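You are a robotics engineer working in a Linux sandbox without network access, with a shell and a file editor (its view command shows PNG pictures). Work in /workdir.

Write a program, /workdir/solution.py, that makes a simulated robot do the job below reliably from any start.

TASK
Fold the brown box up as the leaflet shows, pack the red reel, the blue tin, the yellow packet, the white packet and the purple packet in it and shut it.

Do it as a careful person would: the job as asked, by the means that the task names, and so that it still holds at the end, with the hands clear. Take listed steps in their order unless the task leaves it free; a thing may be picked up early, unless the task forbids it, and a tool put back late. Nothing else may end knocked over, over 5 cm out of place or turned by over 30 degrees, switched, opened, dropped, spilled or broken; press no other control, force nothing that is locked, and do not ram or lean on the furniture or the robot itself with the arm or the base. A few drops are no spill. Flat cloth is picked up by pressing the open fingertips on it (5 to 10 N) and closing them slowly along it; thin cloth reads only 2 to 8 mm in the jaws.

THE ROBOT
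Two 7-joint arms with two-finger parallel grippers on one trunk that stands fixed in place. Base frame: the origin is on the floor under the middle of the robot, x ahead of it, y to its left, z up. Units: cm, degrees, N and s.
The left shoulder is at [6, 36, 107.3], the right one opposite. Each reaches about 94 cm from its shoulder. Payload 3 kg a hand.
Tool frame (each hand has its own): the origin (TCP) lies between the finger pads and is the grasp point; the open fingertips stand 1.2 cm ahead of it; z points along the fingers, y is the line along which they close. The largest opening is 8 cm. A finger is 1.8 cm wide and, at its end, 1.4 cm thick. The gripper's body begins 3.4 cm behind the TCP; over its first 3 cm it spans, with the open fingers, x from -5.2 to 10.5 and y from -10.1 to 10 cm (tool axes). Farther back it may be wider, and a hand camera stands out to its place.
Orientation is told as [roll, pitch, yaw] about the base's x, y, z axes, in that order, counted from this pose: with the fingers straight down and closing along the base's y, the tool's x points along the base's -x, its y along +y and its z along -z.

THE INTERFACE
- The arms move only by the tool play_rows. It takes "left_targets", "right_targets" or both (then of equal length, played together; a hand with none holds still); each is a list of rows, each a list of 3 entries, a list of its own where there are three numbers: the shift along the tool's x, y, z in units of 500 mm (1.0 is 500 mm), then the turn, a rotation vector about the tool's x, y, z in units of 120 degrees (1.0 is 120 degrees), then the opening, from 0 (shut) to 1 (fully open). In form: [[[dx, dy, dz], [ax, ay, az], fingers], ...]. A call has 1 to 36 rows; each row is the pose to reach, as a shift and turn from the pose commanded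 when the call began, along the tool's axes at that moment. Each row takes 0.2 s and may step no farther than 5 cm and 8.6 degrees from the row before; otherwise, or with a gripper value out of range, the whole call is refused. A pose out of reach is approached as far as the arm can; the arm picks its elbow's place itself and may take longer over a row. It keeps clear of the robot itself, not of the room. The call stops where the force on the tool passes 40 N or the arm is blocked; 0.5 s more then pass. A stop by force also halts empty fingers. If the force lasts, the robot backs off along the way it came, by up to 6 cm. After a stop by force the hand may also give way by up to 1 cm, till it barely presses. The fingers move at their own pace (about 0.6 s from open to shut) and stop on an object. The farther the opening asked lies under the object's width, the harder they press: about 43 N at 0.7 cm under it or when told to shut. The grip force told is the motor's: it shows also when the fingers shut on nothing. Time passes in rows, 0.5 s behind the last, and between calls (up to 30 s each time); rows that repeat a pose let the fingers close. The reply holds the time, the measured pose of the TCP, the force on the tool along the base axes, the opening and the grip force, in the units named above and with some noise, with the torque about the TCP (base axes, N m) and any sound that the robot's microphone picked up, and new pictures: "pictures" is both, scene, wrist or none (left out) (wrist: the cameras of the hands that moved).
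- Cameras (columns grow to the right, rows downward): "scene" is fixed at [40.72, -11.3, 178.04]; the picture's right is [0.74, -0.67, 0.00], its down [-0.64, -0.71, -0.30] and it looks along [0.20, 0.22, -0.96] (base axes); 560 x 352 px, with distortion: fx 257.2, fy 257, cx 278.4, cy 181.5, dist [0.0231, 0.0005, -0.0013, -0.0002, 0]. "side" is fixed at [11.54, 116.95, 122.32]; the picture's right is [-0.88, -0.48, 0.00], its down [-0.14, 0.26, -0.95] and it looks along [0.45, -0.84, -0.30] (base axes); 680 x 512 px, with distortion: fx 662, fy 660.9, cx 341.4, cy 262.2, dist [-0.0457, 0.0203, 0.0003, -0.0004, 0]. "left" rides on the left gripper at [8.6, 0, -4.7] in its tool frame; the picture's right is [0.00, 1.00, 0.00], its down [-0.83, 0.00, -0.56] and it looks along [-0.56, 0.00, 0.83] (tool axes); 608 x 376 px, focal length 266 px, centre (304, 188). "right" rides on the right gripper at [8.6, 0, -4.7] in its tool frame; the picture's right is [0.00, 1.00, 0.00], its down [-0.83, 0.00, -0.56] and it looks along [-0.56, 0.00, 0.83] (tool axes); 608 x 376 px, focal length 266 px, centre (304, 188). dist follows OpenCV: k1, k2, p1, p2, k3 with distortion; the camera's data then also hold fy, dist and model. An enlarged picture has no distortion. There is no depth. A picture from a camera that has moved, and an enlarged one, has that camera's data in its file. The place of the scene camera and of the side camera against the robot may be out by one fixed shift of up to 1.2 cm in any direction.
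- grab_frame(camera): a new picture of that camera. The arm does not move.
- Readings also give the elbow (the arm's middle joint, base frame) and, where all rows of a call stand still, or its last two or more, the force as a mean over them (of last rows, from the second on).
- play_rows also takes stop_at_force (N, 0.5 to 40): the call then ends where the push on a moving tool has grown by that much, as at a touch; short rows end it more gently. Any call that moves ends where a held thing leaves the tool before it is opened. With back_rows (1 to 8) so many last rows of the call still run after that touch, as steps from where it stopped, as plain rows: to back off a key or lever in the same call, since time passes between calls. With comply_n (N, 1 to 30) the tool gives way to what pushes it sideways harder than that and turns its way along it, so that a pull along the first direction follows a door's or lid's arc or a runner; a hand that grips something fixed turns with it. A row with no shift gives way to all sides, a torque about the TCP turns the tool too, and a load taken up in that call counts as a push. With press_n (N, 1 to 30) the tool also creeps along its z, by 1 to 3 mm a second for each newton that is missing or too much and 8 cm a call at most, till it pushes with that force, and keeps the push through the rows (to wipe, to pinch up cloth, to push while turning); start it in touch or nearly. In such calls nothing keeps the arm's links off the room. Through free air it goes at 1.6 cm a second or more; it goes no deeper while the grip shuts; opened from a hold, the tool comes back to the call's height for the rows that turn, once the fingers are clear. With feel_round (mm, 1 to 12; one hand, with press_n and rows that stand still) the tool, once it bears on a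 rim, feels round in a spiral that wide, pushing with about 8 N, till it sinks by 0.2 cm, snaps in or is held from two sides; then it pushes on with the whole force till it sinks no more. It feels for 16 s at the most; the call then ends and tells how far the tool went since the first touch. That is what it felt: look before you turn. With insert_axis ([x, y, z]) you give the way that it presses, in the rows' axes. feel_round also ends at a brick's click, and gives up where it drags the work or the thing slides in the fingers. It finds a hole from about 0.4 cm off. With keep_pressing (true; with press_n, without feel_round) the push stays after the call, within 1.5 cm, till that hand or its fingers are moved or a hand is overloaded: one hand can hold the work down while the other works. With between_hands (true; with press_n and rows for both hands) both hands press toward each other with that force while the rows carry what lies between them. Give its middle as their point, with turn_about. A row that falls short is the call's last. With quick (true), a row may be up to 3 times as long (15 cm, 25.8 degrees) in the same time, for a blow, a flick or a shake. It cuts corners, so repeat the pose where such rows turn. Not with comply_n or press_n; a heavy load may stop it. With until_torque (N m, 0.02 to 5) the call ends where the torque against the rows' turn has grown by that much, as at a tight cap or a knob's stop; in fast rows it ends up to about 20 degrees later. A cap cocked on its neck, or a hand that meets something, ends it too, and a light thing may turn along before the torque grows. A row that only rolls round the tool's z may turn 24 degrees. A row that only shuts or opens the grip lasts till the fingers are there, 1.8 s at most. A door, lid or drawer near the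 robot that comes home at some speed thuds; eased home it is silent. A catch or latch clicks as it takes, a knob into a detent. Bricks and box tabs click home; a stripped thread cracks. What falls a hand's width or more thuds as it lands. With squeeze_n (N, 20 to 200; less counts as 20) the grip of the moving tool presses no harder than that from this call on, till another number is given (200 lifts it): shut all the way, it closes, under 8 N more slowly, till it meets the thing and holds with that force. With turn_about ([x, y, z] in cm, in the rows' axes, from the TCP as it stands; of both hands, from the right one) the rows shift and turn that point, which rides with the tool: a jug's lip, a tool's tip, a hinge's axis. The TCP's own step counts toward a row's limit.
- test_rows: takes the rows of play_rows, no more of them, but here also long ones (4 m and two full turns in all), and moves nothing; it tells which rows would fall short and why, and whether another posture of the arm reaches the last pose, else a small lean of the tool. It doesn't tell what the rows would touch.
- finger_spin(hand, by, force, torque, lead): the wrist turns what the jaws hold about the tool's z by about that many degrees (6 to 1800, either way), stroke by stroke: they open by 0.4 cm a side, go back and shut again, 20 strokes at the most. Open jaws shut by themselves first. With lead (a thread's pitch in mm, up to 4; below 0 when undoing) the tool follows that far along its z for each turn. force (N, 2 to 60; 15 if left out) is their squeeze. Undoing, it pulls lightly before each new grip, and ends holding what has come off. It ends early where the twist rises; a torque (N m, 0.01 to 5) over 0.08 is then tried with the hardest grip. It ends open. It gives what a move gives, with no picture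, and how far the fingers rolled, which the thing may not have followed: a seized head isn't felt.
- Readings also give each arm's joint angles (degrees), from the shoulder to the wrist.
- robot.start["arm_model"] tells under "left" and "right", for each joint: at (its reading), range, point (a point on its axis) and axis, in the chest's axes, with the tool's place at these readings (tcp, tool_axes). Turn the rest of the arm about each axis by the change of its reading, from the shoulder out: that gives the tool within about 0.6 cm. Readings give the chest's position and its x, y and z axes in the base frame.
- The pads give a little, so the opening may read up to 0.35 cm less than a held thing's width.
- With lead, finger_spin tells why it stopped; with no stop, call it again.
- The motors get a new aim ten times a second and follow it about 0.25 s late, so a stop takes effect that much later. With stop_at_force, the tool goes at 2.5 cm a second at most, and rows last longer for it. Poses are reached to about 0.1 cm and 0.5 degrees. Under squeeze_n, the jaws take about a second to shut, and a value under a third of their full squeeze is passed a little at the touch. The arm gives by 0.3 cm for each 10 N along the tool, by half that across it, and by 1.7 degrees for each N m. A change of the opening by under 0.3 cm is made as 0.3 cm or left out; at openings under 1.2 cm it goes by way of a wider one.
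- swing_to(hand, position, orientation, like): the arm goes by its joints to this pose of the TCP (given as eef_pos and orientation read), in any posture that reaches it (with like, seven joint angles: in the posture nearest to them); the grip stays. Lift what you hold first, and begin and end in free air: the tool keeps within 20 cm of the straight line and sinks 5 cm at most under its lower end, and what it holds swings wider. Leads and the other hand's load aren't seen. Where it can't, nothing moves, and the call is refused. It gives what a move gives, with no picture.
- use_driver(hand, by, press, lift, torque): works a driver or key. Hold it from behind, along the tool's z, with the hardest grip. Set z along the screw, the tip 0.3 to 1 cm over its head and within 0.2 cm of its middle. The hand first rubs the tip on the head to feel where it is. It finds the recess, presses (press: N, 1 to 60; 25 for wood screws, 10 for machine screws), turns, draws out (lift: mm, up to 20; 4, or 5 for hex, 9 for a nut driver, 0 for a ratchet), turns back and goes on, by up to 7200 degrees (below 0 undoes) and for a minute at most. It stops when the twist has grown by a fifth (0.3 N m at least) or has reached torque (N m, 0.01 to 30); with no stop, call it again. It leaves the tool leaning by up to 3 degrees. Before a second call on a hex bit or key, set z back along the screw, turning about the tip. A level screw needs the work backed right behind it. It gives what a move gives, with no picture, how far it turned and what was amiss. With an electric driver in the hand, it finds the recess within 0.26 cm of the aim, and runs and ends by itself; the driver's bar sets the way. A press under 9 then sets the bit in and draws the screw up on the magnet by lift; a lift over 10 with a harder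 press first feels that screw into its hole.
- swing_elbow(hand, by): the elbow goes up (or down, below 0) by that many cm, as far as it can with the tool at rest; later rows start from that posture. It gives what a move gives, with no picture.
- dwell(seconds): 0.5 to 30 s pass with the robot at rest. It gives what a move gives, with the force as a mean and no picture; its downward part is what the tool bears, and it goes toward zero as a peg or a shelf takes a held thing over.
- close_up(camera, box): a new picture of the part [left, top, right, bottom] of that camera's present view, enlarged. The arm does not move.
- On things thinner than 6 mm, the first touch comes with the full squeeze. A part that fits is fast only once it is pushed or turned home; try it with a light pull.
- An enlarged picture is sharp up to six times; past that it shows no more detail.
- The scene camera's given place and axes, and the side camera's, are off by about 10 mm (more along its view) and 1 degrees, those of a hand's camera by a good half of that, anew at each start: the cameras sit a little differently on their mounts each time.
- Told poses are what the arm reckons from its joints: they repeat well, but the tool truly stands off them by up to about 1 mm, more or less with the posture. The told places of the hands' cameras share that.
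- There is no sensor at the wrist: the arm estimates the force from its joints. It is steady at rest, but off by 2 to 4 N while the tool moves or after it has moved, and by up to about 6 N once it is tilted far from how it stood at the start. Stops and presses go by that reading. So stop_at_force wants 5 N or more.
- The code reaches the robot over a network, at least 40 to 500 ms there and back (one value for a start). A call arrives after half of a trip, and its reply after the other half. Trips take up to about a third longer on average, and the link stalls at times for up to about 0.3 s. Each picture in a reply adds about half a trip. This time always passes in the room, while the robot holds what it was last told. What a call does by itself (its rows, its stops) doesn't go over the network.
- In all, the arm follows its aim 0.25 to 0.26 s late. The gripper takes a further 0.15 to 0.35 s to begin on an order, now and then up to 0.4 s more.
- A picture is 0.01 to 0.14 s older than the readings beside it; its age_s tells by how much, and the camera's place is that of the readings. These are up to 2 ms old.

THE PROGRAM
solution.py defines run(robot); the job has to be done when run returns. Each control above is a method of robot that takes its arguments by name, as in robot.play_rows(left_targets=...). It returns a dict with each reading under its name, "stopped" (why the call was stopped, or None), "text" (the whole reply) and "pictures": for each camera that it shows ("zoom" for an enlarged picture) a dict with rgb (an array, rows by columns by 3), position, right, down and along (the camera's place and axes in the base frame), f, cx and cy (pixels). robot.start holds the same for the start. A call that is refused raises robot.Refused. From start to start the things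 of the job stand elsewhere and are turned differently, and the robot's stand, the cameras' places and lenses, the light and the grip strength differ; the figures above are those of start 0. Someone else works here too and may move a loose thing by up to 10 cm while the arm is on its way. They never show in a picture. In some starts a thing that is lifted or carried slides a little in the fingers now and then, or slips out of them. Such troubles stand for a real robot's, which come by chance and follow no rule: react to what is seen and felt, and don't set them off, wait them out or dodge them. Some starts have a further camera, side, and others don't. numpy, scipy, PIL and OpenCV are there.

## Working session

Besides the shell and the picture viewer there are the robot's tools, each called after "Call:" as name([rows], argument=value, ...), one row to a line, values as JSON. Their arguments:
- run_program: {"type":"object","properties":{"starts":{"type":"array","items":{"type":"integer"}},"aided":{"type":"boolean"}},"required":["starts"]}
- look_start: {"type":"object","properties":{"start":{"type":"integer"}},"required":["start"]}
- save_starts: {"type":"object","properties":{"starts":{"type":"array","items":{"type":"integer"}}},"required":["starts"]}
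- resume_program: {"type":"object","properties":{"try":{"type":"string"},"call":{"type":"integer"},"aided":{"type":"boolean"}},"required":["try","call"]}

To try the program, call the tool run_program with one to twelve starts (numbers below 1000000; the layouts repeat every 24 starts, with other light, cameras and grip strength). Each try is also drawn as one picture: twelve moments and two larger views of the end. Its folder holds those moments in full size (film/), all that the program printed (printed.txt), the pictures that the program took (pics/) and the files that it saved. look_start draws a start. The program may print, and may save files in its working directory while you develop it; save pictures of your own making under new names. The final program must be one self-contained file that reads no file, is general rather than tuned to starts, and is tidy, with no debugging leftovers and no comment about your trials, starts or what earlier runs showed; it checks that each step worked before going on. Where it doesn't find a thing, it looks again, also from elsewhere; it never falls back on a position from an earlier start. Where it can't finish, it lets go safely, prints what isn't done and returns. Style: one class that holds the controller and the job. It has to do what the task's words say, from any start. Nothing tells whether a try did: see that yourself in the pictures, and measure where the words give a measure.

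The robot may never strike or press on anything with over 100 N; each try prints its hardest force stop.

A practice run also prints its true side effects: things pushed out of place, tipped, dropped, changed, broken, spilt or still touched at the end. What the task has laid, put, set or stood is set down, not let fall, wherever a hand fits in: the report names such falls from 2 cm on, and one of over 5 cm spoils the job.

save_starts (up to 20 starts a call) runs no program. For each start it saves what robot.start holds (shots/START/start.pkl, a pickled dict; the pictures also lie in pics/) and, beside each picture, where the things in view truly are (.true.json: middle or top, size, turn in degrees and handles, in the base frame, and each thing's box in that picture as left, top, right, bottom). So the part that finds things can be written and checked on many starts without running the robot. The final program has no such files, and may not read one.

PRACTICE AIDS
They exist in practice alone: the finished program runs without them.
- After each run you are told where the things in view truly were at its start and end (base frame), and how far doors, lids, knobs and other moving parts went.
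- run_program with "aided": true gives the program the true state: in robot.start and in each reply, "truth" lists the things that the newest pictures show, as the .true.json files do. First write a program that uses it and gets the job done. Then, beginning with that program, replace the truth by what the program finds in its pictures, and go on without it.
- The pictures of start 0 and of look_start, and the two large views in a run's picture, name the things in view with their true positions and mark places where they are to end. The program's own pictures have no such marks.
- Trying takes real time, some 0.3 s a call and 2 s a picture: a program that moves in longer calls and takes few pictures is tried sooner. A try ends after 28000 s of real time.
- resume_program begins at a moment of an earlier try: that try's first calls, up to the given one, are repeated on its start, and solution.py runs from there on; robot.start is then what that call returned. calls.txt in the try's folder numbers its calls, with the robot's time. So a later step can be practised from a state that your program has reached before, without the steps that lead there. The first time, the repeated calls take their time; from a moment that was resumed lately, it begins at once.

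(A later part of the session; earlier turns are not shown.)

```bash
cd /workdir && cat dev/src/50_fold.py
```

```text
    # ---------------------------------------------------------------- folding

    def pin(self, point, axes, opening, depth):
        """The pose in which the fingertips press on card at a point; below 0 they hover."""
        return self.pose(vec(*point[:2], THICK - depth + 0.9 * abs(axes[2, 0])), axes, opening)

    def ramp(self, hinge, out, opening, radius, angle, gap=None, roll=0):
        """The pose in which slanted fingers bear a panel from below, at that angle.

        Behind a panel on the far side the hand starts more upright, to stay within reach.
        """
        lean = np.interp(angle, (40, 125), (10, 35)) if out[0] < 0 else 35
        camera = -X if out[0] else out
        edge = -0.9 * (camera @ out)
        if angle > 145:
            edge, radius = -edge, radius - 1.8 + min(1, (angle - 145) / 12)
        if gap is None:
            gap = 0.8 * np.tan(np.radians(np.clip(90 - lean - angle, 0, 55)))
        point = hinge + radius * raised(out, angle) + (THICK / 2 + gap) * raised(out, angle - 90)
        return self.pose(point, aim(camera, lean, out) @ turn(X, roll), opening, (edge, 0, 1.2))

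    def bend_far(self, name):
        """Starts the crease of a far panel: it is pinned down while the blank is tipped up."""
        half, width, y, roll = (10.15, 5.3, 1, 0) if "side" in name else (9.7, 4.5, 22, -18)
        pin = partial(self.pin, (-half - 1.7, y + 4), aim(-X, 10), 3)
        ramp = partial(self.ramp, vec(-half, y - 1, THICK / 2), X, 0, roll=roll)
        radius = 2 * half + width - 0.8
        ready = ramp(radius + 2.5, 0, 1.4)
        self.travel(left=self.above(ready, 4), right=pin(-0.7))
        self.go("right", pin(1.3), step=0.4, hold=1)
        self.go("left", ready, ramp(radius, 0, 1.4), *(ramp(radius, a) for a in sweep(0, 40)),
                step=1.5)
        with suppress(RuntimeError):
            self.go("left", *(ramp(radius, a) for a in sweep(40, 60)), step=1.5, hold=1)
        self.wait(4)
        self.go("left", *(ramp(radius, a) for a in sweep(56, 25)), step=1.8)
        self.move({"left": [*(ramp(radius, a) for a in (20, 15, 10, 5, 0)), ramp(radius, 0, 1.6)],
                   "right": [pin(1.3)] * 2 + [pin(0.9), pin(0.6), pin(0.4)]}, step=1.2)
        self.go("right", pin(-2), step=0.4)
        self.move({"left": [ready, self.above(ready)], "right": [self.above(pin(0))]})

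    def crease(self, name, hinge, width, top, opening, pin):
        """Bends a panel to `top` and holds it there, as card springs about halfway back.

        One hand pins the blank down. The other comes from below, beyond the table's edge,
        or from behind where the panel already stands up a little.
        """
        out = PANELS[name][2]
        push, hold = ("left", "right") if out[0] > 0 else ("right", "left")
        ramp, radius = partial(self.ramp, vec(*hinge, THICK / 2), out, opening), width - 0.8
        start = max(self.angles.get(name, 0) - 10, 28 if out[0] < 0 else 0)
        under = ramp(radius, start, None if start else 1.4)
        ready = (under[0] + (1.5 if start else 2.5) * self.box_axes() @ out, *under[1:])
        self.travel(**{push: self.above(ready, 4), hold: pin(-0.7)})
        self.go(hold, pin(0.95), step=0.4, hold=1)
        self.go(push, ready, under, *(ramp(radius, a) for a in sweep(start, top)), step=0.7, hold=1)
        if top > 145:
            self.go(push, (2 * self.goal[push][0] - self.measured(push)[0], None, None), hold=2)
        self.wait(5)
        loose = top / 2 - 5
        self.go(push, *(ramp(radius, a) for a in sweep(top, loose)), step=1.2)
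        clear = ramp(radius + 2.5, loose)
        self.move({push: [clear, self.above(clear)], hold: [pin(-0.7), self.above(pin(0))]})

    def fold_side(self, name):
        out = PANELS[name][2]
        self.crease(name, (10.15 * out[0], -5 * min(out[0], 0)), 5.3, 141, 3,
                    partial(self.pin, (-0.5 - 3 * out[0], 1), aim(-out), 8))

    def fold_wing(self, name):
        out = PANELS[name][2]
        self.crease(name, (9.7 * out[0], 23.8), 4.5, 162, 4,
                    partial(self.pin, (-0.5 - 1.5 * out[0], 22), aim(-out, 12), 4))

    def fold_flap(self, name):
        self.crease(name, (self.overhang(33) + 3, 30.25), 4.55, 135, 0,
                    partial(self.pin, (0.5, 21), aim(level(224), 12), 2))

    def fold_ear(self, name):
        """Swings an ear inward with one finger, then pinches it against its side wall."""
        parent, _, along, _ = PANELS[name]
        out, wall = PANELS[parent][2], self.angles[parent]
        push, hold, top = ("left", "right", 144) if "front" in name else ("right", "left", 160)
        up, inward = raised(out, wall), raised(out, wall + 90)
        axes = turn(np.cross(Z, out), 90 - wall) @ aim(along, 25)
        hinge = 10.15 * out + 8.31 * along + THICK / 2 * Z
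        side = np.sign(axes[:, 1] @ inward)

        def behind(angle, opening=4.5, height=3.5, gap=0):
            point = (hinge + height * up + 3.4 * (cos(angle) * along + sin(angle) * inward)
                     + (THICK / 2 + gap) * (sin(angle) * along - cos(angle) * inward))
            face = opening / 2 + FINGER * np.clip((100 - angle) / 20, 0, 1)
            return self.pose(point, axes, opening, (-0.9, side * face, 1.2))

        def pinched(angle):
            return behind(angle, 3.4 * sin(angle) + THICK / 2 * (1 + abs(cos(angle))))

        pin = partial(self.pin, -7 * along, aim(X * HANDS[hold]), 8)
        self.travel(**{push: self.above(behind(0, gap=1.2), 10), hold: pin(-0.7)})
        self.go(hold, pin(0.8), step=0.4, hold=1)
        self.go(push, behind(0, gap=1.2))
        self.go(push, *map(behind, (0, 15, 30, 45, 60, 75, 90, 102)), step=0.9)
        for angle in range(112, top, 16):
            self.go(push, pinched(angle), step=0.4, hold=1)
        self.go(push, pinched(top), step=0.3, hold=3)
        self.wait(4.5)
        self.go(push, pinched(top - 20), pinched(112), step=0.4, hold=1)
        self.go(push, behind(102), behind(85), behind(65), behind(65, height=7), step=1.2)
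        self.move({push: [self.above(self.goal[push])], hold: [pin(-0.7), self.above(pin(0))]})

    def roll_front(self, _):
        """Raises the front wall and rolls the inner wall over the ears.

        The other hand holds a side wall upright, whose end stops the front wall.
        """
        hinge, side = vec(3.2, -8.65, THICK / 2), np.sign(aim(X)[:, 1] @ Y)

        def behind(wall, bend, lean=25, opening=5.5, radius=4.5, gap=0):
            along, under = raised(-Y, wall + bend), raised(-Y, wall + bend - 90)
            closing = raised(Y, lean)
            point = (hinge + 5.31 * raised(-Y, wall) + radius * along + (THICK / 2 + gap) * under
                     + 0.67 * raised(-Y, wall + min(bend / 2, 48))
                     - FINGER * (closing if closing @ under < 0 else along))
            if opening is None:
                opening = point[1] + 8.8
            return self.pose(point, aim(X, lean, -Y), opening, (0, side * opening / 2, 1.2))

        def clamp(height, opening, x=-10.15):
            return self.pose((x, 6.3, height), aim(Y), opening)

        def catch(y):
            return self.pose((3.2, y, 4), aim(X, 25, -Y), 8, (0, -side * 4, 1.2))

        ramp = partial(self.ramp, vec(self.overhang(-20) + 3.5, *hinge[1:]), -Y, 0)
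        hooked, started = "inner" in self.angles, self.angles.get("front", 0) > 20
        self.travel(left=self.above(catch(-13.5), 12) if hooked else self.above(ramp(13, 0, 1.3), 5),
                    right=clamp(7, 4, -10.8))
        self.go("right", clamp(1.3, 4, -10.8), step=1.2)
        self.go("right", clamp(1.3, 0), step=0.2, hold=6, squeeze_n=200)
        self.go("right", clamp(0.6, 0), step=0.2)
        if hooked:
            self.go("left", catch(-13.5), catch(-8.9), step=0.7)
        else:
            if not started:
                self.go("left", ramp(13, 0, 1.3), ramp(10, 0, 1.3),
                        *(ramp(10, a) for a in sweep(0, 75)), step=1, hold=3)
                self.go("left", *(ramp(10, a) for a in sweep(75, 40)), ramp(14, 25), step=1.5)
            self.travel(left=behind(20, 0, opening=0, radius=8, gap=0.6))
            self.go("left", *(behind(a, 0, opening=0, gap=np.interp(a, (20, 60), (0.6, 0)))
                              for a in (20, 25, 35, 45, 55, 65, 75)), behind(85, 0), step=1)
            self.go("left", *(behind(90, bend) for bend in range(0, 81, 10)), step=0.7)
        self.go("left", behind(90, 90), step=0.5, hold=3)
        self.go("left", behind(89, 100, 18), behind(88, 110, 9), behind(88, 120, 0), step=0.5, hold=1)
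        self.angles.update(front=50, rim=37, inner=66)
        self.go("left", *(behind(90, bend, 0, None) for bend in (130, 140)), step=0.5, hold=1)
        self.go("left", *(behind(90, bend, 0, None) for bend in (148, 155)), step=0.5, hold=1)
        self.latch_front()
        self.grip("right", 3)
        self.lift("left", "right", step=1.2)

    def latch_front(self):
        """Squares the rim with the palm, then pinches and presses till the tabs click home."""
        def astride(y, height, opening, hold=3, **options):
            self.go("left", self.pose((3.2, y, height), aim(X), opening), step=0.2, hold=hold,
                    **options)

        self.heard = ""
        astride(-7.8, 1.5, 2.1)
        astride(-7.6, -0.1, 2.8, stop_at_force=24)
        self.wait(3)
        astride(-7.5, 1.6, 2.8)
        for _ in range(4):
            astride(-8.33, 1.4, 0, 8, squeeze_n=20)
            astride(-8.33, 0.3, 0, stop_at_force=26)
            self.grip("left", 3)
            astride(-8.3, 1.6, 3)
            astride(-8.25, -0.1, 3, stop_at_force=26)
            astride(-8.3, 1.6, 3)
            if "click" in self.heard:
                return
        raise RuntimeError("the tabs don't click into their slots")

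    def raise_back(self, _):
        """Lifts the lid by its end, then slides down behind it and pushes the back wall upright."""
        hinge = vec(self.overhang(25) + 3.3, 8.65, THICK / 2)

        def behind(angle, radius, lean=62, depth=0):
            axes = aim(Y, lean)
            point = hinge + radius * raised(Y, angle) + THICK / 2 * raised(Y, angle - 90)
            return self.pose(point + depth * axes[:, 2], axes, 0, TOE)

        ready = behind(0, 24.3, 35, 1.6)
        self.travel(left=self.pose((0, -8.32, 7), aim(X), 3), right=self.above(ready, 4))
        self.go("left", self.pose((0, -8.32, 1.6), aim(X)), step=0.8)
        self.go("left", self.pose((0, -8.3, 0.3), aim(X)), step=0.2, hold=1)
        self.grip("left", 0)
        self.go("right", ready, behind(0, 22.1, 35, 1.6),
                *(behind(a, 21.5, 35, 1.2 + 0.04 * a) for a in (3, 8, 15)), step=0.8, hold=1)
        self.go("right", *(behind(a, 20.2, min(17 + a, 62)) for a in range(24, 65, 8)), step=1.3)
        self.go("right", behind(64, 13), behind(52, 6.5), step=1.2)
        self.go("right", behind(42, 4.3), step=0.6)
        self.go("right", *(behind(a, 4.4) for a in (55, 65, 75, 85, 94)), step=0.7, hold=1)
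        self.wait(5)
        self.go("right", behind(45, 4.4), behind(8, 14), behind(6, 26), behind(20, 28, 35), step=1.5)
        self.grip("left", 4)
        self.lift("left")

    def shut(self, _):
        """Lowers the lid with one hand; the other backs the front wall and tucks the flap in."""
        def on_lid(wall, lid, radius, gap=0):
            point = (vec(0, 8.65, THICK / 2) + 5.3 * raised(Y, wall) + radius * raised(Y, wall + lid)
                     + (THICK / 2 + gap) * raised(Y, wall + lid - 90))
            return self.pose(point, aim(Y, np.clip(176 - wall - lid, 0, 42)), 6, TOE)

        def in_front(y, height, at=TOE):
            return self.pose((0, y, height), aim(-Y, 35), 5, at)

        self.travel(left=in_front(-10.5, 4.8), right=on_lid(15, 0, 17))
        self.go("left", in_front(-8.8, 4.8), step=0.4)
        self.go("right", on_lid(30, 5, 7), step=2)
        self.go("right", *(on_lid(wall, 25, 3) for wall in range(40, 91, 10)), step=1.2, hold=1)
        self.go("right", on_lid(90, 42, 3.5), step=1, hold=1)
        self.go("right", on_lid(90, 55, 3.7), on_lid(90, 68, 4), step=0.5, hold=1)
        self.go("left", in_front(-11, 5.5), in_front(-11, 8.6), in_front(-7, 8.6), step=0.6, hold=1)
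        self.move({"left": [in_front(-7.4, 7.2)], "right": [on_lid(90, 79, 4.2)]}, step=0.3, hold=1)
        self.go("left", in_front(-11, 9), step=0.6)
        self.go("right", on_lid(90, 84, 5), on_lid(90, 90, 5.5), on_lid(90, 90, 6, -0.4),
                step=0.3, hold=2)
        self.go("left", in_front(-6, 9, HEEL), in_front(-6, 5.0, HEEL), step=0.5, hold=2)
        self.wait(6)
        self.lift("left", "right", height=14, step=1)
```

```bash
cd /workdir && cat dev/src/30_vision.py dev/src/35_items.py
```

```text
    # ---------------------------------------------------------------- pictures

    def develop(self, camera, picture):
        """Adds to a picture its colours relative to the table's."""
        rgb = cv2.GaussianBlur(picture["rgb"].astype(np.float32), (0, 0), 0.7)
        log = np.log(rgb + 6)
        chroma = log[..., [0, 2]] - log[..., [1]]
        sample = chroma[::3, ::3][log[::3, ::3, 1] > 3.8]
        tint = self.tints[camera]
        for radius in (0.13, 0.1, 0.07, 0.05):
            near = sample[np.linalg.norm(sample - tint, axis=1) < radius]
            if len(near) > 0.02 * len(sample):
                tint = np.median(near, axis=0)
        self.tints[camera] = tint
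        chroma = (chroma - tint).astype(np.float32)
        warmth = rgb[..., 0] - np.exp(tint[0] - tint[1] + 0.05) * rgb[..., 2]
        card = (np.linalg.norm(chroma - CARD, axis=2) < 0.14) & (log[..., 1] > 3.0)
        colours = [thing[0] for thing in ITEMS.values()] + [np.multiply(CARD, k) for k in (0, 0.5, 1)]
        kind = np.argmin([np.sum((chroma - colour) ** 2, axis=2) for colour in colours], axis=0)
        shade = np.log(cv2.GaussianBlur(rgb.mean(axis=2), (0, 0), 1) + 10)
        picture = dict(picture, camera=camera, chroma=chroma, kind=kind,
                       slope=np.dstack(np.gradient(shade)[::-1]),
                       warmth=warmth.astype(np.float32), card=card.astype(np.float32),
                       axes=np.column_stack([picture[k] for k in ("right", "down", "along")]))
        picture["hidden"] = self.silhouette(picture, self.fingers(camera)) > 0
        picture["card"][picture["hidden"]] = np.nan
        return picture

    def fingers(self, camera):
        """The corners of the fingers that a camera has before it."""
        if camera not in HANDS:
            return []
        (position, axes), half = self.measured(camera), self.reading[f"{camera}_width"] / 2
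        finger = np.array([(x, half + y, z) for x in (-1.3, 1.3)
                           for y, z in ((-0.4, 1.6), (1.7, 1.6), (3, -0.6), (3, -3), (-0.4, -3))])
        return [finger * (1, side, 1) @ axes.T + position for side in (1, -1)]

    def snap(self, *cameras):
        return [self.develop(camera, self.call("grab_frame", camera=camera)["pictures"][camera])
                for camera in cameras]

    def project(self, picture, points, mount=None):
        mount = self.mounts[picture["camera"]] if mount is None else mount
        tilt = Rotation.from_rotvec(mount[3:], degrees=True).as_matrix()
        local = ((points - picture["position"]) @ picture["axes"] - mount[:3]) @ tilt
        depth = np.maximum(local[..., 2], 1.0)
        x, y = local[..., 0] / depth, local[..., 1] / depth
        if picture.get("dist") is not None:
            k1, k2, p1, p2, k3 = picture["dist"]
            r = x * x + y * y
            gain = 1 + k1 * r + k2 * r ** 2 + k3 * r ** 3
            x, y = (x * gain + 2 * p1 * x * y + p2 * (r + 2 * x * x),
                    y * gain + p1 * (r + 2 * y * y) + 2 * p2 * x * y)
        return np.stack([picture["cx"] + picture["f"] * x,
                         picture["cy"] + picture.get("fy", picture["f"]) * y], axis=-1)

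    @staticmethod
    def sample(image, pixels, outside=np.nan):
        return cv2.remap(image, pixels.astype(np.float32), None, cv2.INTER_LINEAR,
                         borderValue=(outside,) * 4)

    def top_view(self, picture, image, grid, height, outside=np.nan):
        """An image of the picture as it lies on a level plane, at the grid's points."""
        points = np.dstack([grid, np.full(grid.shape[:2], height)])
        return self.sample(image, self.project(picture, points), outside)

    @staticmethod
    def grid(x0=25, x1=120, y0=-85, y1=85, cell=CELL):
        return np.dstack(np.meshgrid(np.arange(x0, x1, cell), np.arange(y0, y1, cell),
                                     indexing="ij"))

    def silhouette(self, picture, bodies):
        mask = np.zeros(picture["card"].shape, np.uint8)
        for corners in bodies:
            hull = cv2.convexHull(np.int32(np.clip(self.project(picture, corners), -3e3, 3e3) * 8))
            cv2.fillConvexPoly(mask, hull, 1, shift=3)
        return mask.astype(np.float32)

    # ---------------------------------------------------------------- finding the box

    def outline(self, picture, trusted, reach):
        """Points on the box's outline, with their normals and places as found in the picture."""
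        bodies = solids(self.angles)
        mask = self.silhouette(picture, [self.to_base(c) for c in bodies.values()])
        points, normals = [], []
        for name in trusted:
            pixels = self.project(picture, self.to_base(bodies[name]))
            hull = cv2.convexHull(pixels.astype(np.float32), returnPoints=False).ravel()
            for a, b in zip(hull, np.roll(hull, -1)):
                along = pixels[b] - pixels[a]
                count = int(min(np.linalg.norm(along), 400) / 4)
                normal = unit((along[1], -along[0])) if count else None
                for share in (np.arange(count) + 0.5) / max(count, 1):
                    points.append(bodies[name][a] + share * (bodies[name][b] - bodies[name][a]))
                    normals.append(normal)
        if not points:
            return np.zeros((0, 3)), np.zeros((0, 2)), np.zeros((0, 2))
        points, normals = np.array(points), np.array(normals)
        pixels = self.project(picture, self.to_base(points))
        steps = np.arange(-reach - 4, reach + 4.1, 0.5)
        rays = pixels[:, None] + steps[:, None] * normals[:, None]
        free = self.sample(mask, rays[:, (steps >= 2) & (steps <= 6)]).max(axis=1) < 0.5
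        slope = -np.gradient(ndimage.gaussian_filter1d(self.sample(picture["warmth"], rays), 1.5),
                             axis=1)
        card = self.sample(picture["card"], rays)
        fits = (card[:, :-16] + card[:, 2:-14] > 1) & (card[:, 14:-2] + card[:, 16:] < 1)
        score = np.nan_to_num(slope[:, 8:-8] * fits)
        best = score.argmax(axis=1) + 8
        rows = np.arange(len(points))
        before, peak, after = (slope[rows, best + k] for k in (-1, 0, 1))
        keep = free & (score.max(axis=1) > 1) & (peak >= before) & (peak > after)
        shift = 0.25 * (after - before)[keep] / (2 * peak - before - after)[keep]
        found = pixels[keep] + (steps[best[keep]] + shift)[:, None] * normals[keep]
        return points[keep], normals[keep], found

    def fit_box(self, pictures, trusted, reaches=(20, 10, 5, 3), calibrate=False):
        """Fits the box's place to its outline; returns how many points agree with the fit.

        To calibrate, the cameras' places on their mounts are fitted too.
        """
        cameras = sorted({p["camera"] for p in pictures}) if calibrate else []
        spread = np.ravel([[1.0 if camera == "scene" else 0.5] * 6 for camera in cameras])

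        def misses(values):
            mounts = {**self.mounts, **dict(zip(cameras, values[3:].reshape(-1, 6)))}
            out = [0.5 * values[3:] / spread]
            for picture, (points, normals, found) in zip(pictures, marks):
                pixels = self.project(picture, self.to_base(points, values[:3]),
                                      mounts[picture["camera"]])
                out.append(np.sum(normals * (pixels - found), axis=1))
            return np.concatenate(out)

        for reach in reaches:
            marks = [self.outline(picture, trusted, reach) for picture in pictures]
            if sum(len(mark[0]) for mark in marks) < 20:
                return 0
            start = np.concatenate([self.box, *(self.mounts[camera] for camera in cameras)])
            result = least_squares(misses, start, loss="cauchy", f_scale=reach / 5, max_nfev=25)
            self.box = result.x[:3]
            self.mounts.update(zip(cameras, result.x[3:].reshape(-1, 6)))
        return int(np.sum(np.abs(result.fun) < 1.0))

    def measure(self, name, pictures, most):
        """The angle at which a panel agrees best with the card and the edges in the pictures."""
        _, hinge, out, outline = PANELS[name]
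        free = (np.array(outline) - hinge) @ out[:2] > 0.5
        edges = np.flatnonzero(free | np.roll(free, -1))
        pictures = [picture for picture in pictures if picture["camera"] in HANDS]

        def score(angle):
            bodies = solids({**self.angles, name: angle})
            corners = bodies[name].reshape(2, -1, 3).mean(axis=0)
            area, contrast = 0, []
            for picture in pictures:
                mask = self.silhouette(picture, [self.to_base(c) for c in bodies.values()])
                area += np.nansum(mask * (picture["card"] - 0.5))
                for ends in zip(corners[edges], np.roll(corners, -1, axis=0)[edges]):
                    count = int(3 * np.linalg.norm(ends[1] - ends[0])) + 2
                    pixels = self.project(picture, self.to_base(np.linspace(*ends, count)))
                    normal = unit((pixels[-1] - pixels[0] + 1e-6)[::-1] * (1, -1))
                    rays = pixels[:, None] + np.arange(-2, 3)[:, None] * normal
                    slope = np.nan_to_num(self.sample(picture["slope"], rays)) @ normal
                    contrast.extend(np.minimum(np.abs(slope).max(axis=1) / 0.03, 1))
            return area / 400 + np.mean(contrast)

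        return max(range(0, most, 4), key=score)

    def search_box(self, pictures):
        """The box's rough place, even if it has been pushed some way."""
        grid, margin, options = self.grid(cell=1), 14, []
        seen = [np.pad(np.nan_to_num(self.top_view(p, p["card"], grid, self.table) - 0.4), margin)
                for p in pictures]
        for twist in range(-40, 41, 4):
            box = self.box + (0, 0, twist)
            bodies = [self.to_base(corners, box) for corners in solids(self.angles).values()]
            score = sum(cv2.matchTemplate(
                view, self.top_view(p, self.silhouette(p, bodies), grid, self.table, 0), cv2.TM_CCORR)
                for p, view in zip(pictures, seen))
            shift = np.subtract(np.unravel_index(score.argmax(), score.shape), margin)
            options.append((score.max(), box + (*shift, 0)))
        return max(options, key=lambda option: option[0])[1]

    def spot_blank(self, picture):
        """Finds the flat blank, and by its size the table's height, without any first guess."""
        cell, plane = 0.5, self.reading["chest position"][2] - 30
        grid, depth = self.grid(10, 130, -80, 80, cell), picture["position"][2] - plane
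        seen = ndimage.binary_opening(self.top_view(picture, picture["card"], grid, plane, 0) > 0.5)
        blob = ndimage.binary_fill_holes(largest(ndimage.binary_closing(seen)))
        if not blob.any():
            return False
        model_grid = self.grid(-16, 16, -21, 36, cell)
        model = np.zeros(model_grid.shape[:2], np.uint8)
        for *_, outline in PANELS.values():
            cv2.fillConvexPoly(model, np.int32((outline - model_grid[0, 0])[:, ::-1] / cell * 8),
                               1, shift=3)
        shape = model_grid[ndimage.binary_erosion(model) > 0]
        scale = np.sqrt((len(shape) + model.sum()) / 2 / blob.sum())
        middle, below = grid[blob].mean(axis=0), picture["position"][:2]

        def overlap(yaw):
            points = middle + (shape - shape.mean(axis=0)) @ turn(Z, yaw)[:2, :2].T / scale
            return ndimage.map_coordinates(blob, ((points - grid[0, 0]) / cell).T, order=0).mean()

        yaw = max(range(360), key=overlap)
        origin = below + (middle - below) * scale - turn(Z, yaw)[:2, :2] @ shape.mean(axis=0)
        self.box, self.table = vec(*origin, yaw), picture["position"][2] - depth * scale
        return overlap(yaw) > 0.9 and 0.6 < scale < 1.8

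    def find_edge(self, pictures):
        """The x of the table's near edge."""
        grid, starts = self.grid(25, 75, -50, 50), []
        for picture in pictures:
            off = np.linalg.norm(self.top_view(picture, picture["chroma"], grid, self.table), axis=2)
            green = ndimage.binary_opening(off < 0.12, np.ones((9, 1)))
            first = green.argmax(axis=0)
            columns = np.flatnonzero(first > 4)
            columns = columns[np.isfinite(off[first[columns] - 4, columns])]
            starts.extend(grid[first[columns], columns, 0] - CELL / 2)
        starts = np.array(starts)
        support = np.abs(starts[:, None] - starts) < 0.4
        return float(starts[support[support.sum(axis=1).argmax()]].mean())


    # ---------------------------------------------------------------- finding the things

    @staticmethod
    def covers(name, place, points, grow=0):
        """Which of the points a thing covers when it lies at (x, y, yaw)."""
        _, length, width, _, is_round = ITEMS[name]
        local = np.abs((points - place[:2]) @ turn(Z, place[2])[:2, :2])
        if is_round:
            return np.linalg.norm(local, axis=-1) < length / 2 + grow
        return (local[..., 0] < length / 2 + grow) & (local[..., 1] < width / 2 + grow)

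    def likeness(self, name, pictures, grid, bottom):
        """How much each point of the grid looks like the thing, at its foot and at its top."""
        total, weights = 0, 1e-9
        for picture in pictures:
            kind = picture["kind"]
            image = np.where(kind == list(ITEMS).index(name), 1.0, 0.45 * (kind < len(ITEMS)))
            image = np.where(picture["hidden"], np.nan, image).astype(np.float32)
            view = np.minimum(*(self.top_view(picture, image, grid, bottom + height)
                                for height in (0, ITEMS[name][3])))
            offset = np.dstack([grid, np.full(view.shape, bottom)]) - picture["position"]
            weight = np.isfinite(view) / np.sum(offset ** 2, axis=2)
            total, weights = total + weight * np.nan_to_num(view), weights + weight
        return (total / weights).astype(np.float32)

    def match(self, name, pictures, grid, allowed, bottom=0, step=15):
        """The thing's best place (x, y, yaw) on the allowed part of a grid, and its score."""
        cell = grid[1, 0, 0] - grid[0, 0, 0]
        reach = cell * np.ceil(5.5 / cell)
        around = self.grid(-reach, reach + cell / 2, -reach, reach + cell / 2, cell)
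        likeness = cv2.GaussianBlur(self.likeness(name, pictures, grid, self.table + bottom),
                                    (0, 0), 0.3 / cell)
        best = (-1, None)
        for yaw in range(0, 1 if ITEMS[name][4] else 180, step):
            inside = self.covers(name, (0, 0, yaw), around)
            ring = self.covers(name, (0, 0, yaw), around, 1) & ~inside
            score = allowed * cv2.filter2D(likeness, -1, inside / inside.sum() - ring / ring.sum())
            if score.max() > best[0]:
                best = score.max(), vec(*grid[np.unravel_index(score.argmax(), score.shape)], yaw)
        return best

    def find_items(self, names, pictures):
        """Looks for the named things all over the table, the surest ones first."""
        grid = self.grid()
        allowed = self.ground & (grid[..., 0] > self.edge)
        for name in set(self.items) - set(names):
            allowed &= ~self.covers(name, self.items[name], grid, 1)
        names = list(names)
        for name in names:
            self.items.pop(name, None)
        while names:
            found = {name: self.match(name, pictures, grid, allowed) for name in names}
            name = max(names, key=lambda n: found[n][0])
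            if found[name][0] < 0.25:
                return
            self.items[name] = found[name][1]
            allowed &= ~self.covers(name, self.items[name], grid, 1)
            names.remove(name)

    def refine_item(self, name, pictures, radius=3, bottom=0):
        """Measures a thing's place again, near where it was; tells whether it is there."""
        x, y, _ = self.items[name]
        grid = self.grid(x - radius - 6, x + radius + 6, y - radius - 6, y + radius + 6, 0.1)
        allowed = np.linalg.norm(grid - (x, y), axis=2) < radius
        score, place = self.match(name, pictures, grid, allowed, bottom, step=2)
        if score > 0.3:
            self.items[name] = place
        return score > 0.3

    def map_table(self, pictures):
        """Maps where the table's top is, and where the leaflet stands on it."""
        grid = self.grid()
        green = np.zeros(grid.shape[:2], bool)
        for picture in pictures:
            off = np.linalg.norm(self.top_view(picture, picture["chroma"], grid, self.table), axis=2)
            green |= ndimage.binary_opening(off < 0.1, iterations=3)
        top = (green | self.shadow([self.box], grid, 1.5)) & (grid[..., 0] > self.edge)
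        top = cv2.morphologyEx(top.astype(np.uint8), cv2.MORPH_CLOSE, np.ones((37, 37))) > 0
        self.ground = largest(top)
        span = self.ground[grid[:, 0, 0] < self.edge + 25].mean(axis=0) > 0.15
        behind = ~self.ground & span & (grid[..., 0] > self.edge + 25)
        self.leaflet = largest(ndimage.binary_opening(behind, np.ones((25, 25))))

    def shadow(self, boxes, grid, grow=0, height=0):
        """Which points of a grid lie under panels of that height, with the box at any place given."""
        cell, mask = grid[1, 0, 0] - grid[0, 0, 0], np.zeros(grid.shape[:2], np.uint8)
        for corners in solids(self.angles).values():
            for box in boxes if corners[:, 2].max() > height else ():
                cells = (self.to_base(corners, box)[:, :2] - grid[0, 0])[:, ::-1] / cell
                cv2.fillConvexPoly(mask, cv2.convexHull(np.int32(cells * 8)), 1, shift=3)
        return ndimage.distance_transform_edt(mask == 0) * cell <= grow
```

```bash
cd /workdir && cat dev/src/40_layout.py dev/src/60_pack.py dev/src/90_job.py
```

```text
    # ---------------------------------------------------------------- looking about

    def park(self, *hands):
        """Takes hands out to the sides, from where their cameras overlook the table."""
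        height = self.reading["chest position"][2] - 5
        self.move({hand: [(vec(*self.goal[hand][0][:2], max(self.goal[hand][0][2], height)), None, None),
                          (vec(34, 58 * HANDS[hand], height), aim(vec(-1, -0.6 * HANDS[hand], 0)), 8)]
                   for hand in hands}, step=4)
        for hand in hands:
            self.spread_elbow(hand)

    def survey(self):
        """Finds the blank, the table and the things, and calibrates the cameras on the blank."""
        self.park(*HANDS)
        pictures = self.snap("scene", *HANDS)
        if not self.spot_blank(pictures[0]):
            self.go("left", (vec(60, 5, self.goal["left"][0][2] + 25), aim(-X, -30), 8))
            if not self.spot_blank(self.snap("left")[0]):
                raise RuntimeError("the blank is nowhere to be seen")
            self.park("left")
        self.feel_table()
        middle = np.clip(self.to_base(MIDDLE), (55, -10, 0), (68, 8, np.inf))
        for dx, dy, height, camera, lean in ((0, 21, 26, 90, 0), (2, 22, 22, 60, -8),
                                             (-6, 19, 20, 135, 16), (-10, 22, 24, 180, -18)):
            with suppress(RuntimeError):
                self.move({hand: [(middle + (dx, side * dy, height),
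                                   aim(level(side * camera), lean), 8)]
                           for hand, side in HANDS.items()}, step=4)
            pictures += self.snap(*HANDS)
        if self.fit_box(pictures, PANELS, (30, 20, 10, 5, 3, 3), calibrate=True) < 300:
            raise RuntimeError("the blank's outline can't be made out")
        self.edge = self.find_edge(pictures[3:7])
        self.map_table(pictures)
        self.find_items(ITEMS, pictures)
        for name in ITEMS:
            if name not in self.items:
                self.search_item(name)

    def feel_table(self):
        """Touches the blank's floor, which gives the table's height exactly."""
        hand = "left" if self.box[1] > 0 else "right"
        axes = aim(HANDS[hand] * Y) @ turn(Z, self.box[2])
        self.travel(**{hand: self.pose(5 * Z, axes, 0)})
        if not self.go(hand, self.pose(-5 * Z, axes), step=0.4, stop_at_force=8):
            raise RuntimeError("the table can't be felt")
        self.table = self.measured(hand)[0][2] - TIP[2] - THICK
        self.lift(hand)

    def search_item(self, name):
        """Looks for a thing from one place after another."""
        for x, y, camera in ((0, 0, 0), (25, 35, 180), (8, 42, 90), (22, 26, 90)):
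            if y:
                self.travel(**{hand: (vec(min(self.edge + x, 72), side * y, self.table + 24),
                                      aim(level(side * camera)), 8) for hand, side in HANDS.items()})
            else:
                self.park(*HANDS)
            self.find_items([name], self.snap("scene", *HANDS))
            if name in self.items:
                return
        raise RuntimeError(f"the {name} is nowhere to be seen")

    def look(self):
        """Takes the hands to either end of the box, and finds the box again in their pictures."""
        middle = self.to_base(MIDDLE)
        self.travel(**{hand: (middle + (2, 23 * side, 22), aim(side * Y), 8)
                       for hand, side in HANDS.items()})
        pictures = self.snap("scene", *HANDS)
        fits = []
        for self.box in (self.box, self.search_box(pictures)):
            fits.append((self.fit_box(pictures, self.trusted()), self.box))
        support, self.box = max(fits, key=lambda fit: fit[0])
        if support < 60:
            raise RuntimeError("the box can't be made out")
        return pictures

    def trusted(self):
        """The panels that lie flat or are locked upright."""
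        names = []
        for name, (parent, *_) in PANELS.items():
            if self.angles.get(name, 0) in (0, 90) and (parent is None or parent in names):
                names.append(name)
        return names

    # ---------------------------------------------------------------- dragging the blank

    def route(self):
        """The box's way to its working place, where it overhangs the edge, as legs of places."""
        twist = wrap(120 - self.box[2]) + 60
        count = max(1, int(np.ceil(abs(twist) / 45)))
        stops = [vec(*self.to_base(MIDDLE)[:2], self.box[2])]
        stops += [vec(self.edge + (INSET if leg == count else 8), LATERAL - MIDDLE[1],
                      self.box[2] + twist * leg / count) for leg in range(1, count + 1)]
        return [[place - turn(Z, place[2]) @ MIDDLE
                 for place in np.linspace(start, start + 1.05 * (end - start), 9)]
                for start, end in zip(stops, stops[1:])]

    def drag(self, places):
        """Presses on the card with both hands and draws it through the places."""
        spots = [(x, y, THICK) for x in range(-6, 5, 2) for y in range(17, 28, 2)]
        spots += [(x, -8.3, 5.6) if self.angles.get("front") else (x, -17, THICK) for x in (-4, 0, 4)]
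        if not self.angles:
            spots += [(x, y, THICK) for x in range(-13, 14, 2) for y in range(-12, 13, 2)]
        spots = np.array(spots, float)
        tracks = np.array([self.to_base(spots, place) for place in places])
        middle = np.mean([self.to_base(MIDDLE, place) for place in places], axis=0)
        chosen = {}
        for hand, side in HANDS.items():
            reach = np.linalg.norm((tracks - self.shoulder(hand))[..., :2], axis=2).max(axis=0)
            offset = tracks.mean(axis=0) - middle
            merit = -abs(side * offset[:, 1] - 16) - 0.5 * abs(offset[:, 0] - 1)
            usable = (tracks[..., 0].min(axis=0) > self.edge + 3) & (reach < 77)
            chosen[hand] = spots[np.argmax(merit - 100 * ~usable)]
        apart = (chosen["left"] - chosen["right"]) * (1, 1, 0)

        def pressing(hand, depth):
            return self.pose(chosen[hand] - depth * Z, aim(HANDS[hand] * apart), 0)

        self.travel(**{hand: pressing(hand, -1) for hand in HANDS})
        self.move({hand: [pressing(hand, 0.45)] for hand in HANDS}, step=0.4, hold=1)
        paths = {hand: [] for hand in HANDS}
        for self.box in places:
            for hand in HANDS:
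                paths[hand].append(pressing(hand, 0.45))
        self.move(paths, step=0.9, hold=1)
        self.lift(*HANDS)

    def lay_out(self):
        """Brings the box to its working place."""
        for _ in range(10):
            askew = max(abs(self.overhang(y) - INSET) for y in (-10, 33))
            if askew < 1.2 and cos(self.box[2]) < -0.9 and abs(self.box[1] - LATERAL) < 2:
                return
            route = self.route()
            swept = self.shadow([place for leg in route for place in leg], self.grid(cell=1), 5)
            for name in self.by_nearness():
                if self.under(name, swept):
                    self.stow(name, swept | self.work_area())
            self.drag(route[0])
            self.look()
        raise RuntimeError("the box can't be drawn to the table's edge")

    # ---------------------------------------------------------------- sliding the things

    def hand_for(self, name):
        return "left" if self.items[name][1] > -3 else "right"

    def by_nearness(self):
        """The things, those that are farthest from the middle of the table first."""
        return sorted(self.items, key=lambda name: -abs(self.items[name][1]))

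    def under(self, name, area):
        """Whether a thing's middle lies in an area, given on a grid of 1 cm."""
        row, column = np.round(self.items[name][:2] - self.grid()[0, 0]).astype(int)
        return area[row, column]

    def work_area(self):
        """Where a thing's middle may not lie while the hands work on the box."""
        x, y = np.moveaxis(self.grid(cell=1) - (self.edge + INSET, LATERAL), 2, 0)
        return ((-41 < y) & (y < 25) & (x < 21)) | ((-27 < y) & (y < 8)) | ((-48 < y) & (y < 35) & (x < 8))

    def clearances(self, name):
        """For each point of the table, how far a thing there would be from all that matters."""
        grid, step = self.grid(cell=1), int(1 / CELL)
        others = np.zeros(grid.shape[:2], bool)
        for other in set(self.items) - {name}:
            others |= self.covers(other, self.items[other], grid)
        free = {"rim": self.ground[::step, ::step], "leaflet": ~self.leaflet[::step, ::step],
                "box": ~self.shadow([self.box], grid), "others": ~others,
                "walls": ~self.shadow([self.box], grid, height=4)}
        gaps = {key: ndimage.distance_transform_edt(mask) for key, mask in free.items()}
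        gaps["shoulder"] = np.linalg.norm(grid - self.shoulder(self.hand_for(name))[:2], axis=2)
        return gaps

    def handy(self, name, spare=0):
        """Where on the table a thing can be gripped from above."""
        gaps = self.clearances(name)
        return ((gaps["shoulder"] < 77 - spare) & (gaps["leaflet"] > 10 + spare)
                & (gaps["walls"] > 9 + spare) & (gaps["box"] > 2 + spare) & (gaps["others"] > 5 + spare) & (gaps["rim"] > 2 + 2 * spare))

    def way_out(self, name, taken):
        """The shortest way past all else to a handy place outside the taken area."""
        gaps = self.clearances(name)
        cost = 1 + sum(np.maximum(5.5 - gaps[key], 0) ** 2 for key in ("rim", "box", "others"))
        cost += np.maximum(8 - gaps["leaflet"], 0) + np.maximum(gaps["shoulder"] - 82, 0)
        distance = np.where(self.handy(name, 2.5) & ~ndimage.binary_dilation(taken, iterations=2),
                            0, np.inf)
        plus = ndimage.generate_binary_structure(2, 1)
        for _ in range(80):
            distance = np.minimum.reduce([distance, ndimage.minimum_filter(distance, 3) + 1.4 * cost,
                                          ndimage.minimum_filter(distance, footprint=plus) + cost])
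        origin = self.grid()[0, 0]
        cells = [np.round(self.items[name][:2] - origin).astype(int)]
        if np.isinf(distance[tuple(cells[0])]):
            raise RuntimeError(f"there is no room for the {name}")
        while distance[tuple(cells[-1])] > 0:
            row, column = cells[-1]
            near = distance[row - 1:row + 2, column - 1:column + 2]
            cells.append(cells[-1] + np.unravel_index(near.argmin(), near.shape) - 1)
        way = ndimage.uniform_filter1d(np.array(cells, float), 3, axis=0, mode="nearest")
        return self.items[name][:2] + way - way[0]

    def home_in(self, name, hand, pose, bottom=0):
        """Hovers over a thing till it lies where the hand's camera last saw it."""
        for _ in range(5):
            expected = self.items[name].copy()
            hover = pose(self.items[name])
            self.travel(10, **{hand: self.above(hover, 10)})
            if not self.refine_item(name, self.snap(hand), 12, bottom):
                return False
            if np.linalg.norm((self.items[name] - expected)[:2]) < 1.5:
                return True
        return False

    def slide(self, name, hand, plan, bottom=0):
        """Presses a fingertip on a thing and draws it along the planned way, if it is there."""
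        def on_top(place, depth=0.25):
            inward = self.shoulder(hand)[:2] - place[:2]
            reach = np.linalg.norm(inward)
            point = vec(*(place[:2] + inward / reach * np.clip(reach - 85, 0, 1.2)),
                        self.table + bottom + ITEMS[name][3] - depth)
            axes = aim(-X, lean, vec(*inward, 0))
            return point - axes @ (HEEL if lean else TIP), axes, 0

        farthest = np.linalg.norm(plan() - self.shoulder(hand)[:2], axis=1).max()
        lean = np.clip(2.6 * (farthest - 74), 0, 31)
        if not self.home_in(name, hand, on_top, bottom):
            return self.search_item(name)
        way = plan()
        self.go(hand, on_top(way[0], -1))
        self.go(hand, on_top(way[0]), step=0.3, hold=1)
        self.go(hand, *map(on_top, way), step=0.3, hold=1, stop_at_force=20)
        self.lift(hand, height=10)
        self.items[name][:2] = way[-1]
        if not self.refine_item(name, self.snap(hand), 12, bottom):
            self.search_item(name)

    def stow(self, name, taken):
        """Slides a thing out of the taken area, to where it can be picked up."""
        for _ in range(4):
            if self.under(name, self.handy(name) & ~taken):
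                return
            hand = self.hand_for(name)
            self.park(*(set(HANDS) - {hand}))
            self.slide(name, hand, partial(self.way_out, name, taken))
        raise RuntimeError(f"the {name} can't be slid out of the way")

    # ---------------------------------------------------------------- packing

    def span(self, name):
        """The thing's size between the fingers."""
        return ITEMS[name][1 if SLOTS[name][1] is Y else 2]

    def grasp(self, name, hand, place):
        """The pose in which the hand holds a thing that lies on the table."""
        natural = 180 - 50 * HANDS[hand]
        if ITEMS[name][4]:
            cameras = natural + np.arange(-75, 76, 15)
        else:
            camera = place[2] + (90 if SLOTS[name][1] is Y else 0)
            cameras = [natural + wrap(camera - natural, 180)]
        others = [self.items[other][:2] for other in self.items if other != name]

        def crowding(camera):
            fingers = [place[:2] + 4.5 * level(camera + k)[:2] for k in (90, -90)]
            gap = min((np.linalg.norm(f - o) for f in fingers for o in others), default=9)
            return abs(camera - natural) + 100 * max(7 - gap, 0)

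        axes = aim(level(min(cameras, key=crowding)))
        return vec(*place[:2], self.table + 0.85 + 1.2), axes, min(self.span(name) + 2.4, 8)

    def pick(self, name, hand):
        if not self.home_in(name, hand, partial(self.grasp, name, hand)):
            raise RuntimeError(f"the {name} isn't where it was")
        pose = self.grasp(name, hand, self.items[name])
        self.go(hand, self.above(pose, 4))
        if self.go(hand, pose, step=0.5, stop_at_force=8):
            raise RuntimeError(f"something is in the way of the {name}")
        self.go(hand, (None, None, 0), hold=7, squeeze_n=20)
        self.carrying = hand
        self.lift(hand, height=4.6, step=1)
        self.check_grip(name, hand)

    def check_grip(self, name, hand):
        if abs(self.reading[f"{hand}_width"] - self.span(name) + 0.1) > 0.6:
            raise RuntimeError(f"the {name} isn't in the fingers")

    def put(self, name, hand):
        """Carries a thing low over the table and round the lid, and sets it down in its slot."""
        slot, closing = SLOTS[name]
        axes = aim(HANDS[hand] * (X if closing is Y else -Y))
        start = self.to_box(self.goal[hand][0])
        way = []
        if start[1] > 4:
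            lane = aim(-X)
            way += [self.pose((min(start[0], -10), max(start[1], 30), 3.4), lane),
                    self.pose((-17.5, 26, 7.5), lane), self.pose((-17.5, 4, 7.5), lane),
                    self.pose((-11, -4, 7.5), lane)]
        elif start[1] < -24:
            way += [self.pose((np.clip(start[0], -12, -2), -22, 3.4), axes),
                    self.pose((np.clip(slot[0], -12, -2), -15, 7.5), axes)]
        else:
            way += [self.above(self.goal[hand], 8.7)]
        self.go(hand, *way, self.pose((*slot, 7.5), axes), step=2.5)
        self.check_grip(name, hand)
        self.go(hand, self.pose((*slot, THICK + 3.3), axes), step=1.5)
        self.go(hand, self.pose((*slot, THICK + 0.8), axes), step=0.3, stop_at_force=6)
        self.carrying = None
        self.grip(hand, self.span(name) + 0.7)
        self.lift(hand, step=1.5)
        self.items[name] = vec(*self.to_base((*slot, 0))[:2], 0)

    def packed(self, name):
        """Whether a thing lies in the box, clear of where the wings and the flap go."""
        grid = self.grid(-16, 16, -16, 16, 0.2)
        under = grid[self.covers(name, self.items[name], self.to_base(np.dstack([grid, grid[..., 0] * 0]))[..., :2])]
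        return len(under) > 0 and (under.min(axis=0) > (-9.1, -7.2)).all() and (under.max(axis=0) < (9.1, 8.1)).all()

    def pack(self, name):
        for _ in range(5):
            self.stow(name, np.zeros(self.grid(cell=1).shape[:2], bool))
            hand = self.hand_for(name)
            self.park(*(set(HANDS) - {hand}))
            try:
                self.pick(name, hand)
                self.put(name, hand)
                self.look()
                if self.refine_item(name, self.snap("left", "scene"), 4, THICK) and self.packed(name):
                    return
            except RuntimeError:
                self.withdraw()
            self.search_item(name)
            if self.packed(name):
                return
        raise RuntimeError(f"the {name} isn't in the box")

    # ---------------------------------------------------------------- the job

    def withdraw(self):
        """Sets down what is carried, lets go and takes both hands up."""
        for hand in HANDS:
            position, width = self.goal[hand][0], self.reading[f"{hand}_width"]
            with suppress(RuntimeError):
                if self.carrying == hand and width > 2:
                    self.go(hand, (vec(*position[:2], self.table + 2), None, None), step=0.5,
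                            stop_at_force=6)
            with suppress(RuntimeError):
                self.grip(hand, min(width + (1 if self.carrying == hand else 3), 8))
                self.lift(hand, step=1.5)
        self.carrying = None

    def fold(self, name, action, rest):
        """Folds a panel, and checks that it comes to rest at the angle that it should."""
        if self.unfinished == name:
            self.angles[name] = self.measure(name, self.look(), rest[name])
        self.unfinished = name
        if not self.angles.get("back"):
            self.lay_out()
        action(name)
        before = dict(self.angles)
        self.angles.update(rest)
        if self.measure(name, self.look(), rest[name] + 16) < rest[name] - 11:
            self.angles = before
            raise RuntimeError(f"the {name} doesn't stay folded")
        self.unfinished = None

    def clear_table(self):
        self.lay_out()
        for name in self.by_nearness():
            self.stow(name, self.work_area())
        self.look()

    def push_on(self):
        """Pushes the box wholly onto the table."""
        def beside(x):
            return self.pose((x, 0, 2.5), aim(X), 8, TOE)

        self.travel(left=beside(12))
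        self.go("left", beside(3), step=0.7, hold=1)
        self.go("left", beside(5))
        self.lift("left")
        self.box[0] += 7.3
        self.look()

    def steps(self):
        tray = dict.fromkeys([n for n in PANELS if n.endswith(("side", "front ear"))]
                             + ["front", "rim", "inner"], 90)
        folds = [("far side", self.bend_far, {"far side": 26})]
        folds += [(name, self.fold_side, {name: 80}) for name in ("far side", "near side")]
        folds += [(name, self.fold_ear, {name: 84 if "front" in name else 98})
                  for name in ("far front ear", "near front ear", "far back ear", "near back ear")]
        folds += [("front", self.roll_front, tray), ("far wing", self.bend_far, {"far wing": 25})]
        folds += [(name, self.fold_wing, {name: 97}) for name in ("far wing", "near wing")]
        folds += [("flap", self.fold_flap, {"flap": 79}),
                  ("back", self.raise_back, {"back": 48, "lid": 13})]
        return ([("find the blank and the things", self.survey),
                 ("lay the blank out", self.clear_table)]
                + [(f"fold the {fold[0]}", partial(self.fold, *fold)) for fold in folds]
                + [(f"pack the {name}", partial(self.pack, name)) for name in SLOTS]
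                + [("shut the box", partial(self.fold, "lid", self.shut,
                                            dict.fromkeys(("back", "lid", "flap"), 90))),
                   ("push the box onto the table", self.push_on)])

    def attempt(self, step, times=4):
        """Does a step, and after a mishap lets go and does it again."""
        for left in reversed(range(times)):
            try:
                return step()
            except (RuntimeError, self.robot.Refused):
                self.withdraw()
                if not left:
                    raise

    def work(self):
        steps = self.steps()
        for index, (_, step) in enumerate(steps):
            try:
                self.attempt(step)
            except (RuntimeError, self.robot.Refused) as trouble:
                undone = dict.fromkeys(name for name, _ in steps[index:])
                print(f"Stopped, as {trouble}. Not done:", ", ".join(undone))
                return
        print("The box is folded, packed and shut.")


def run(robot):
    BoxPacker(robot).work()
```

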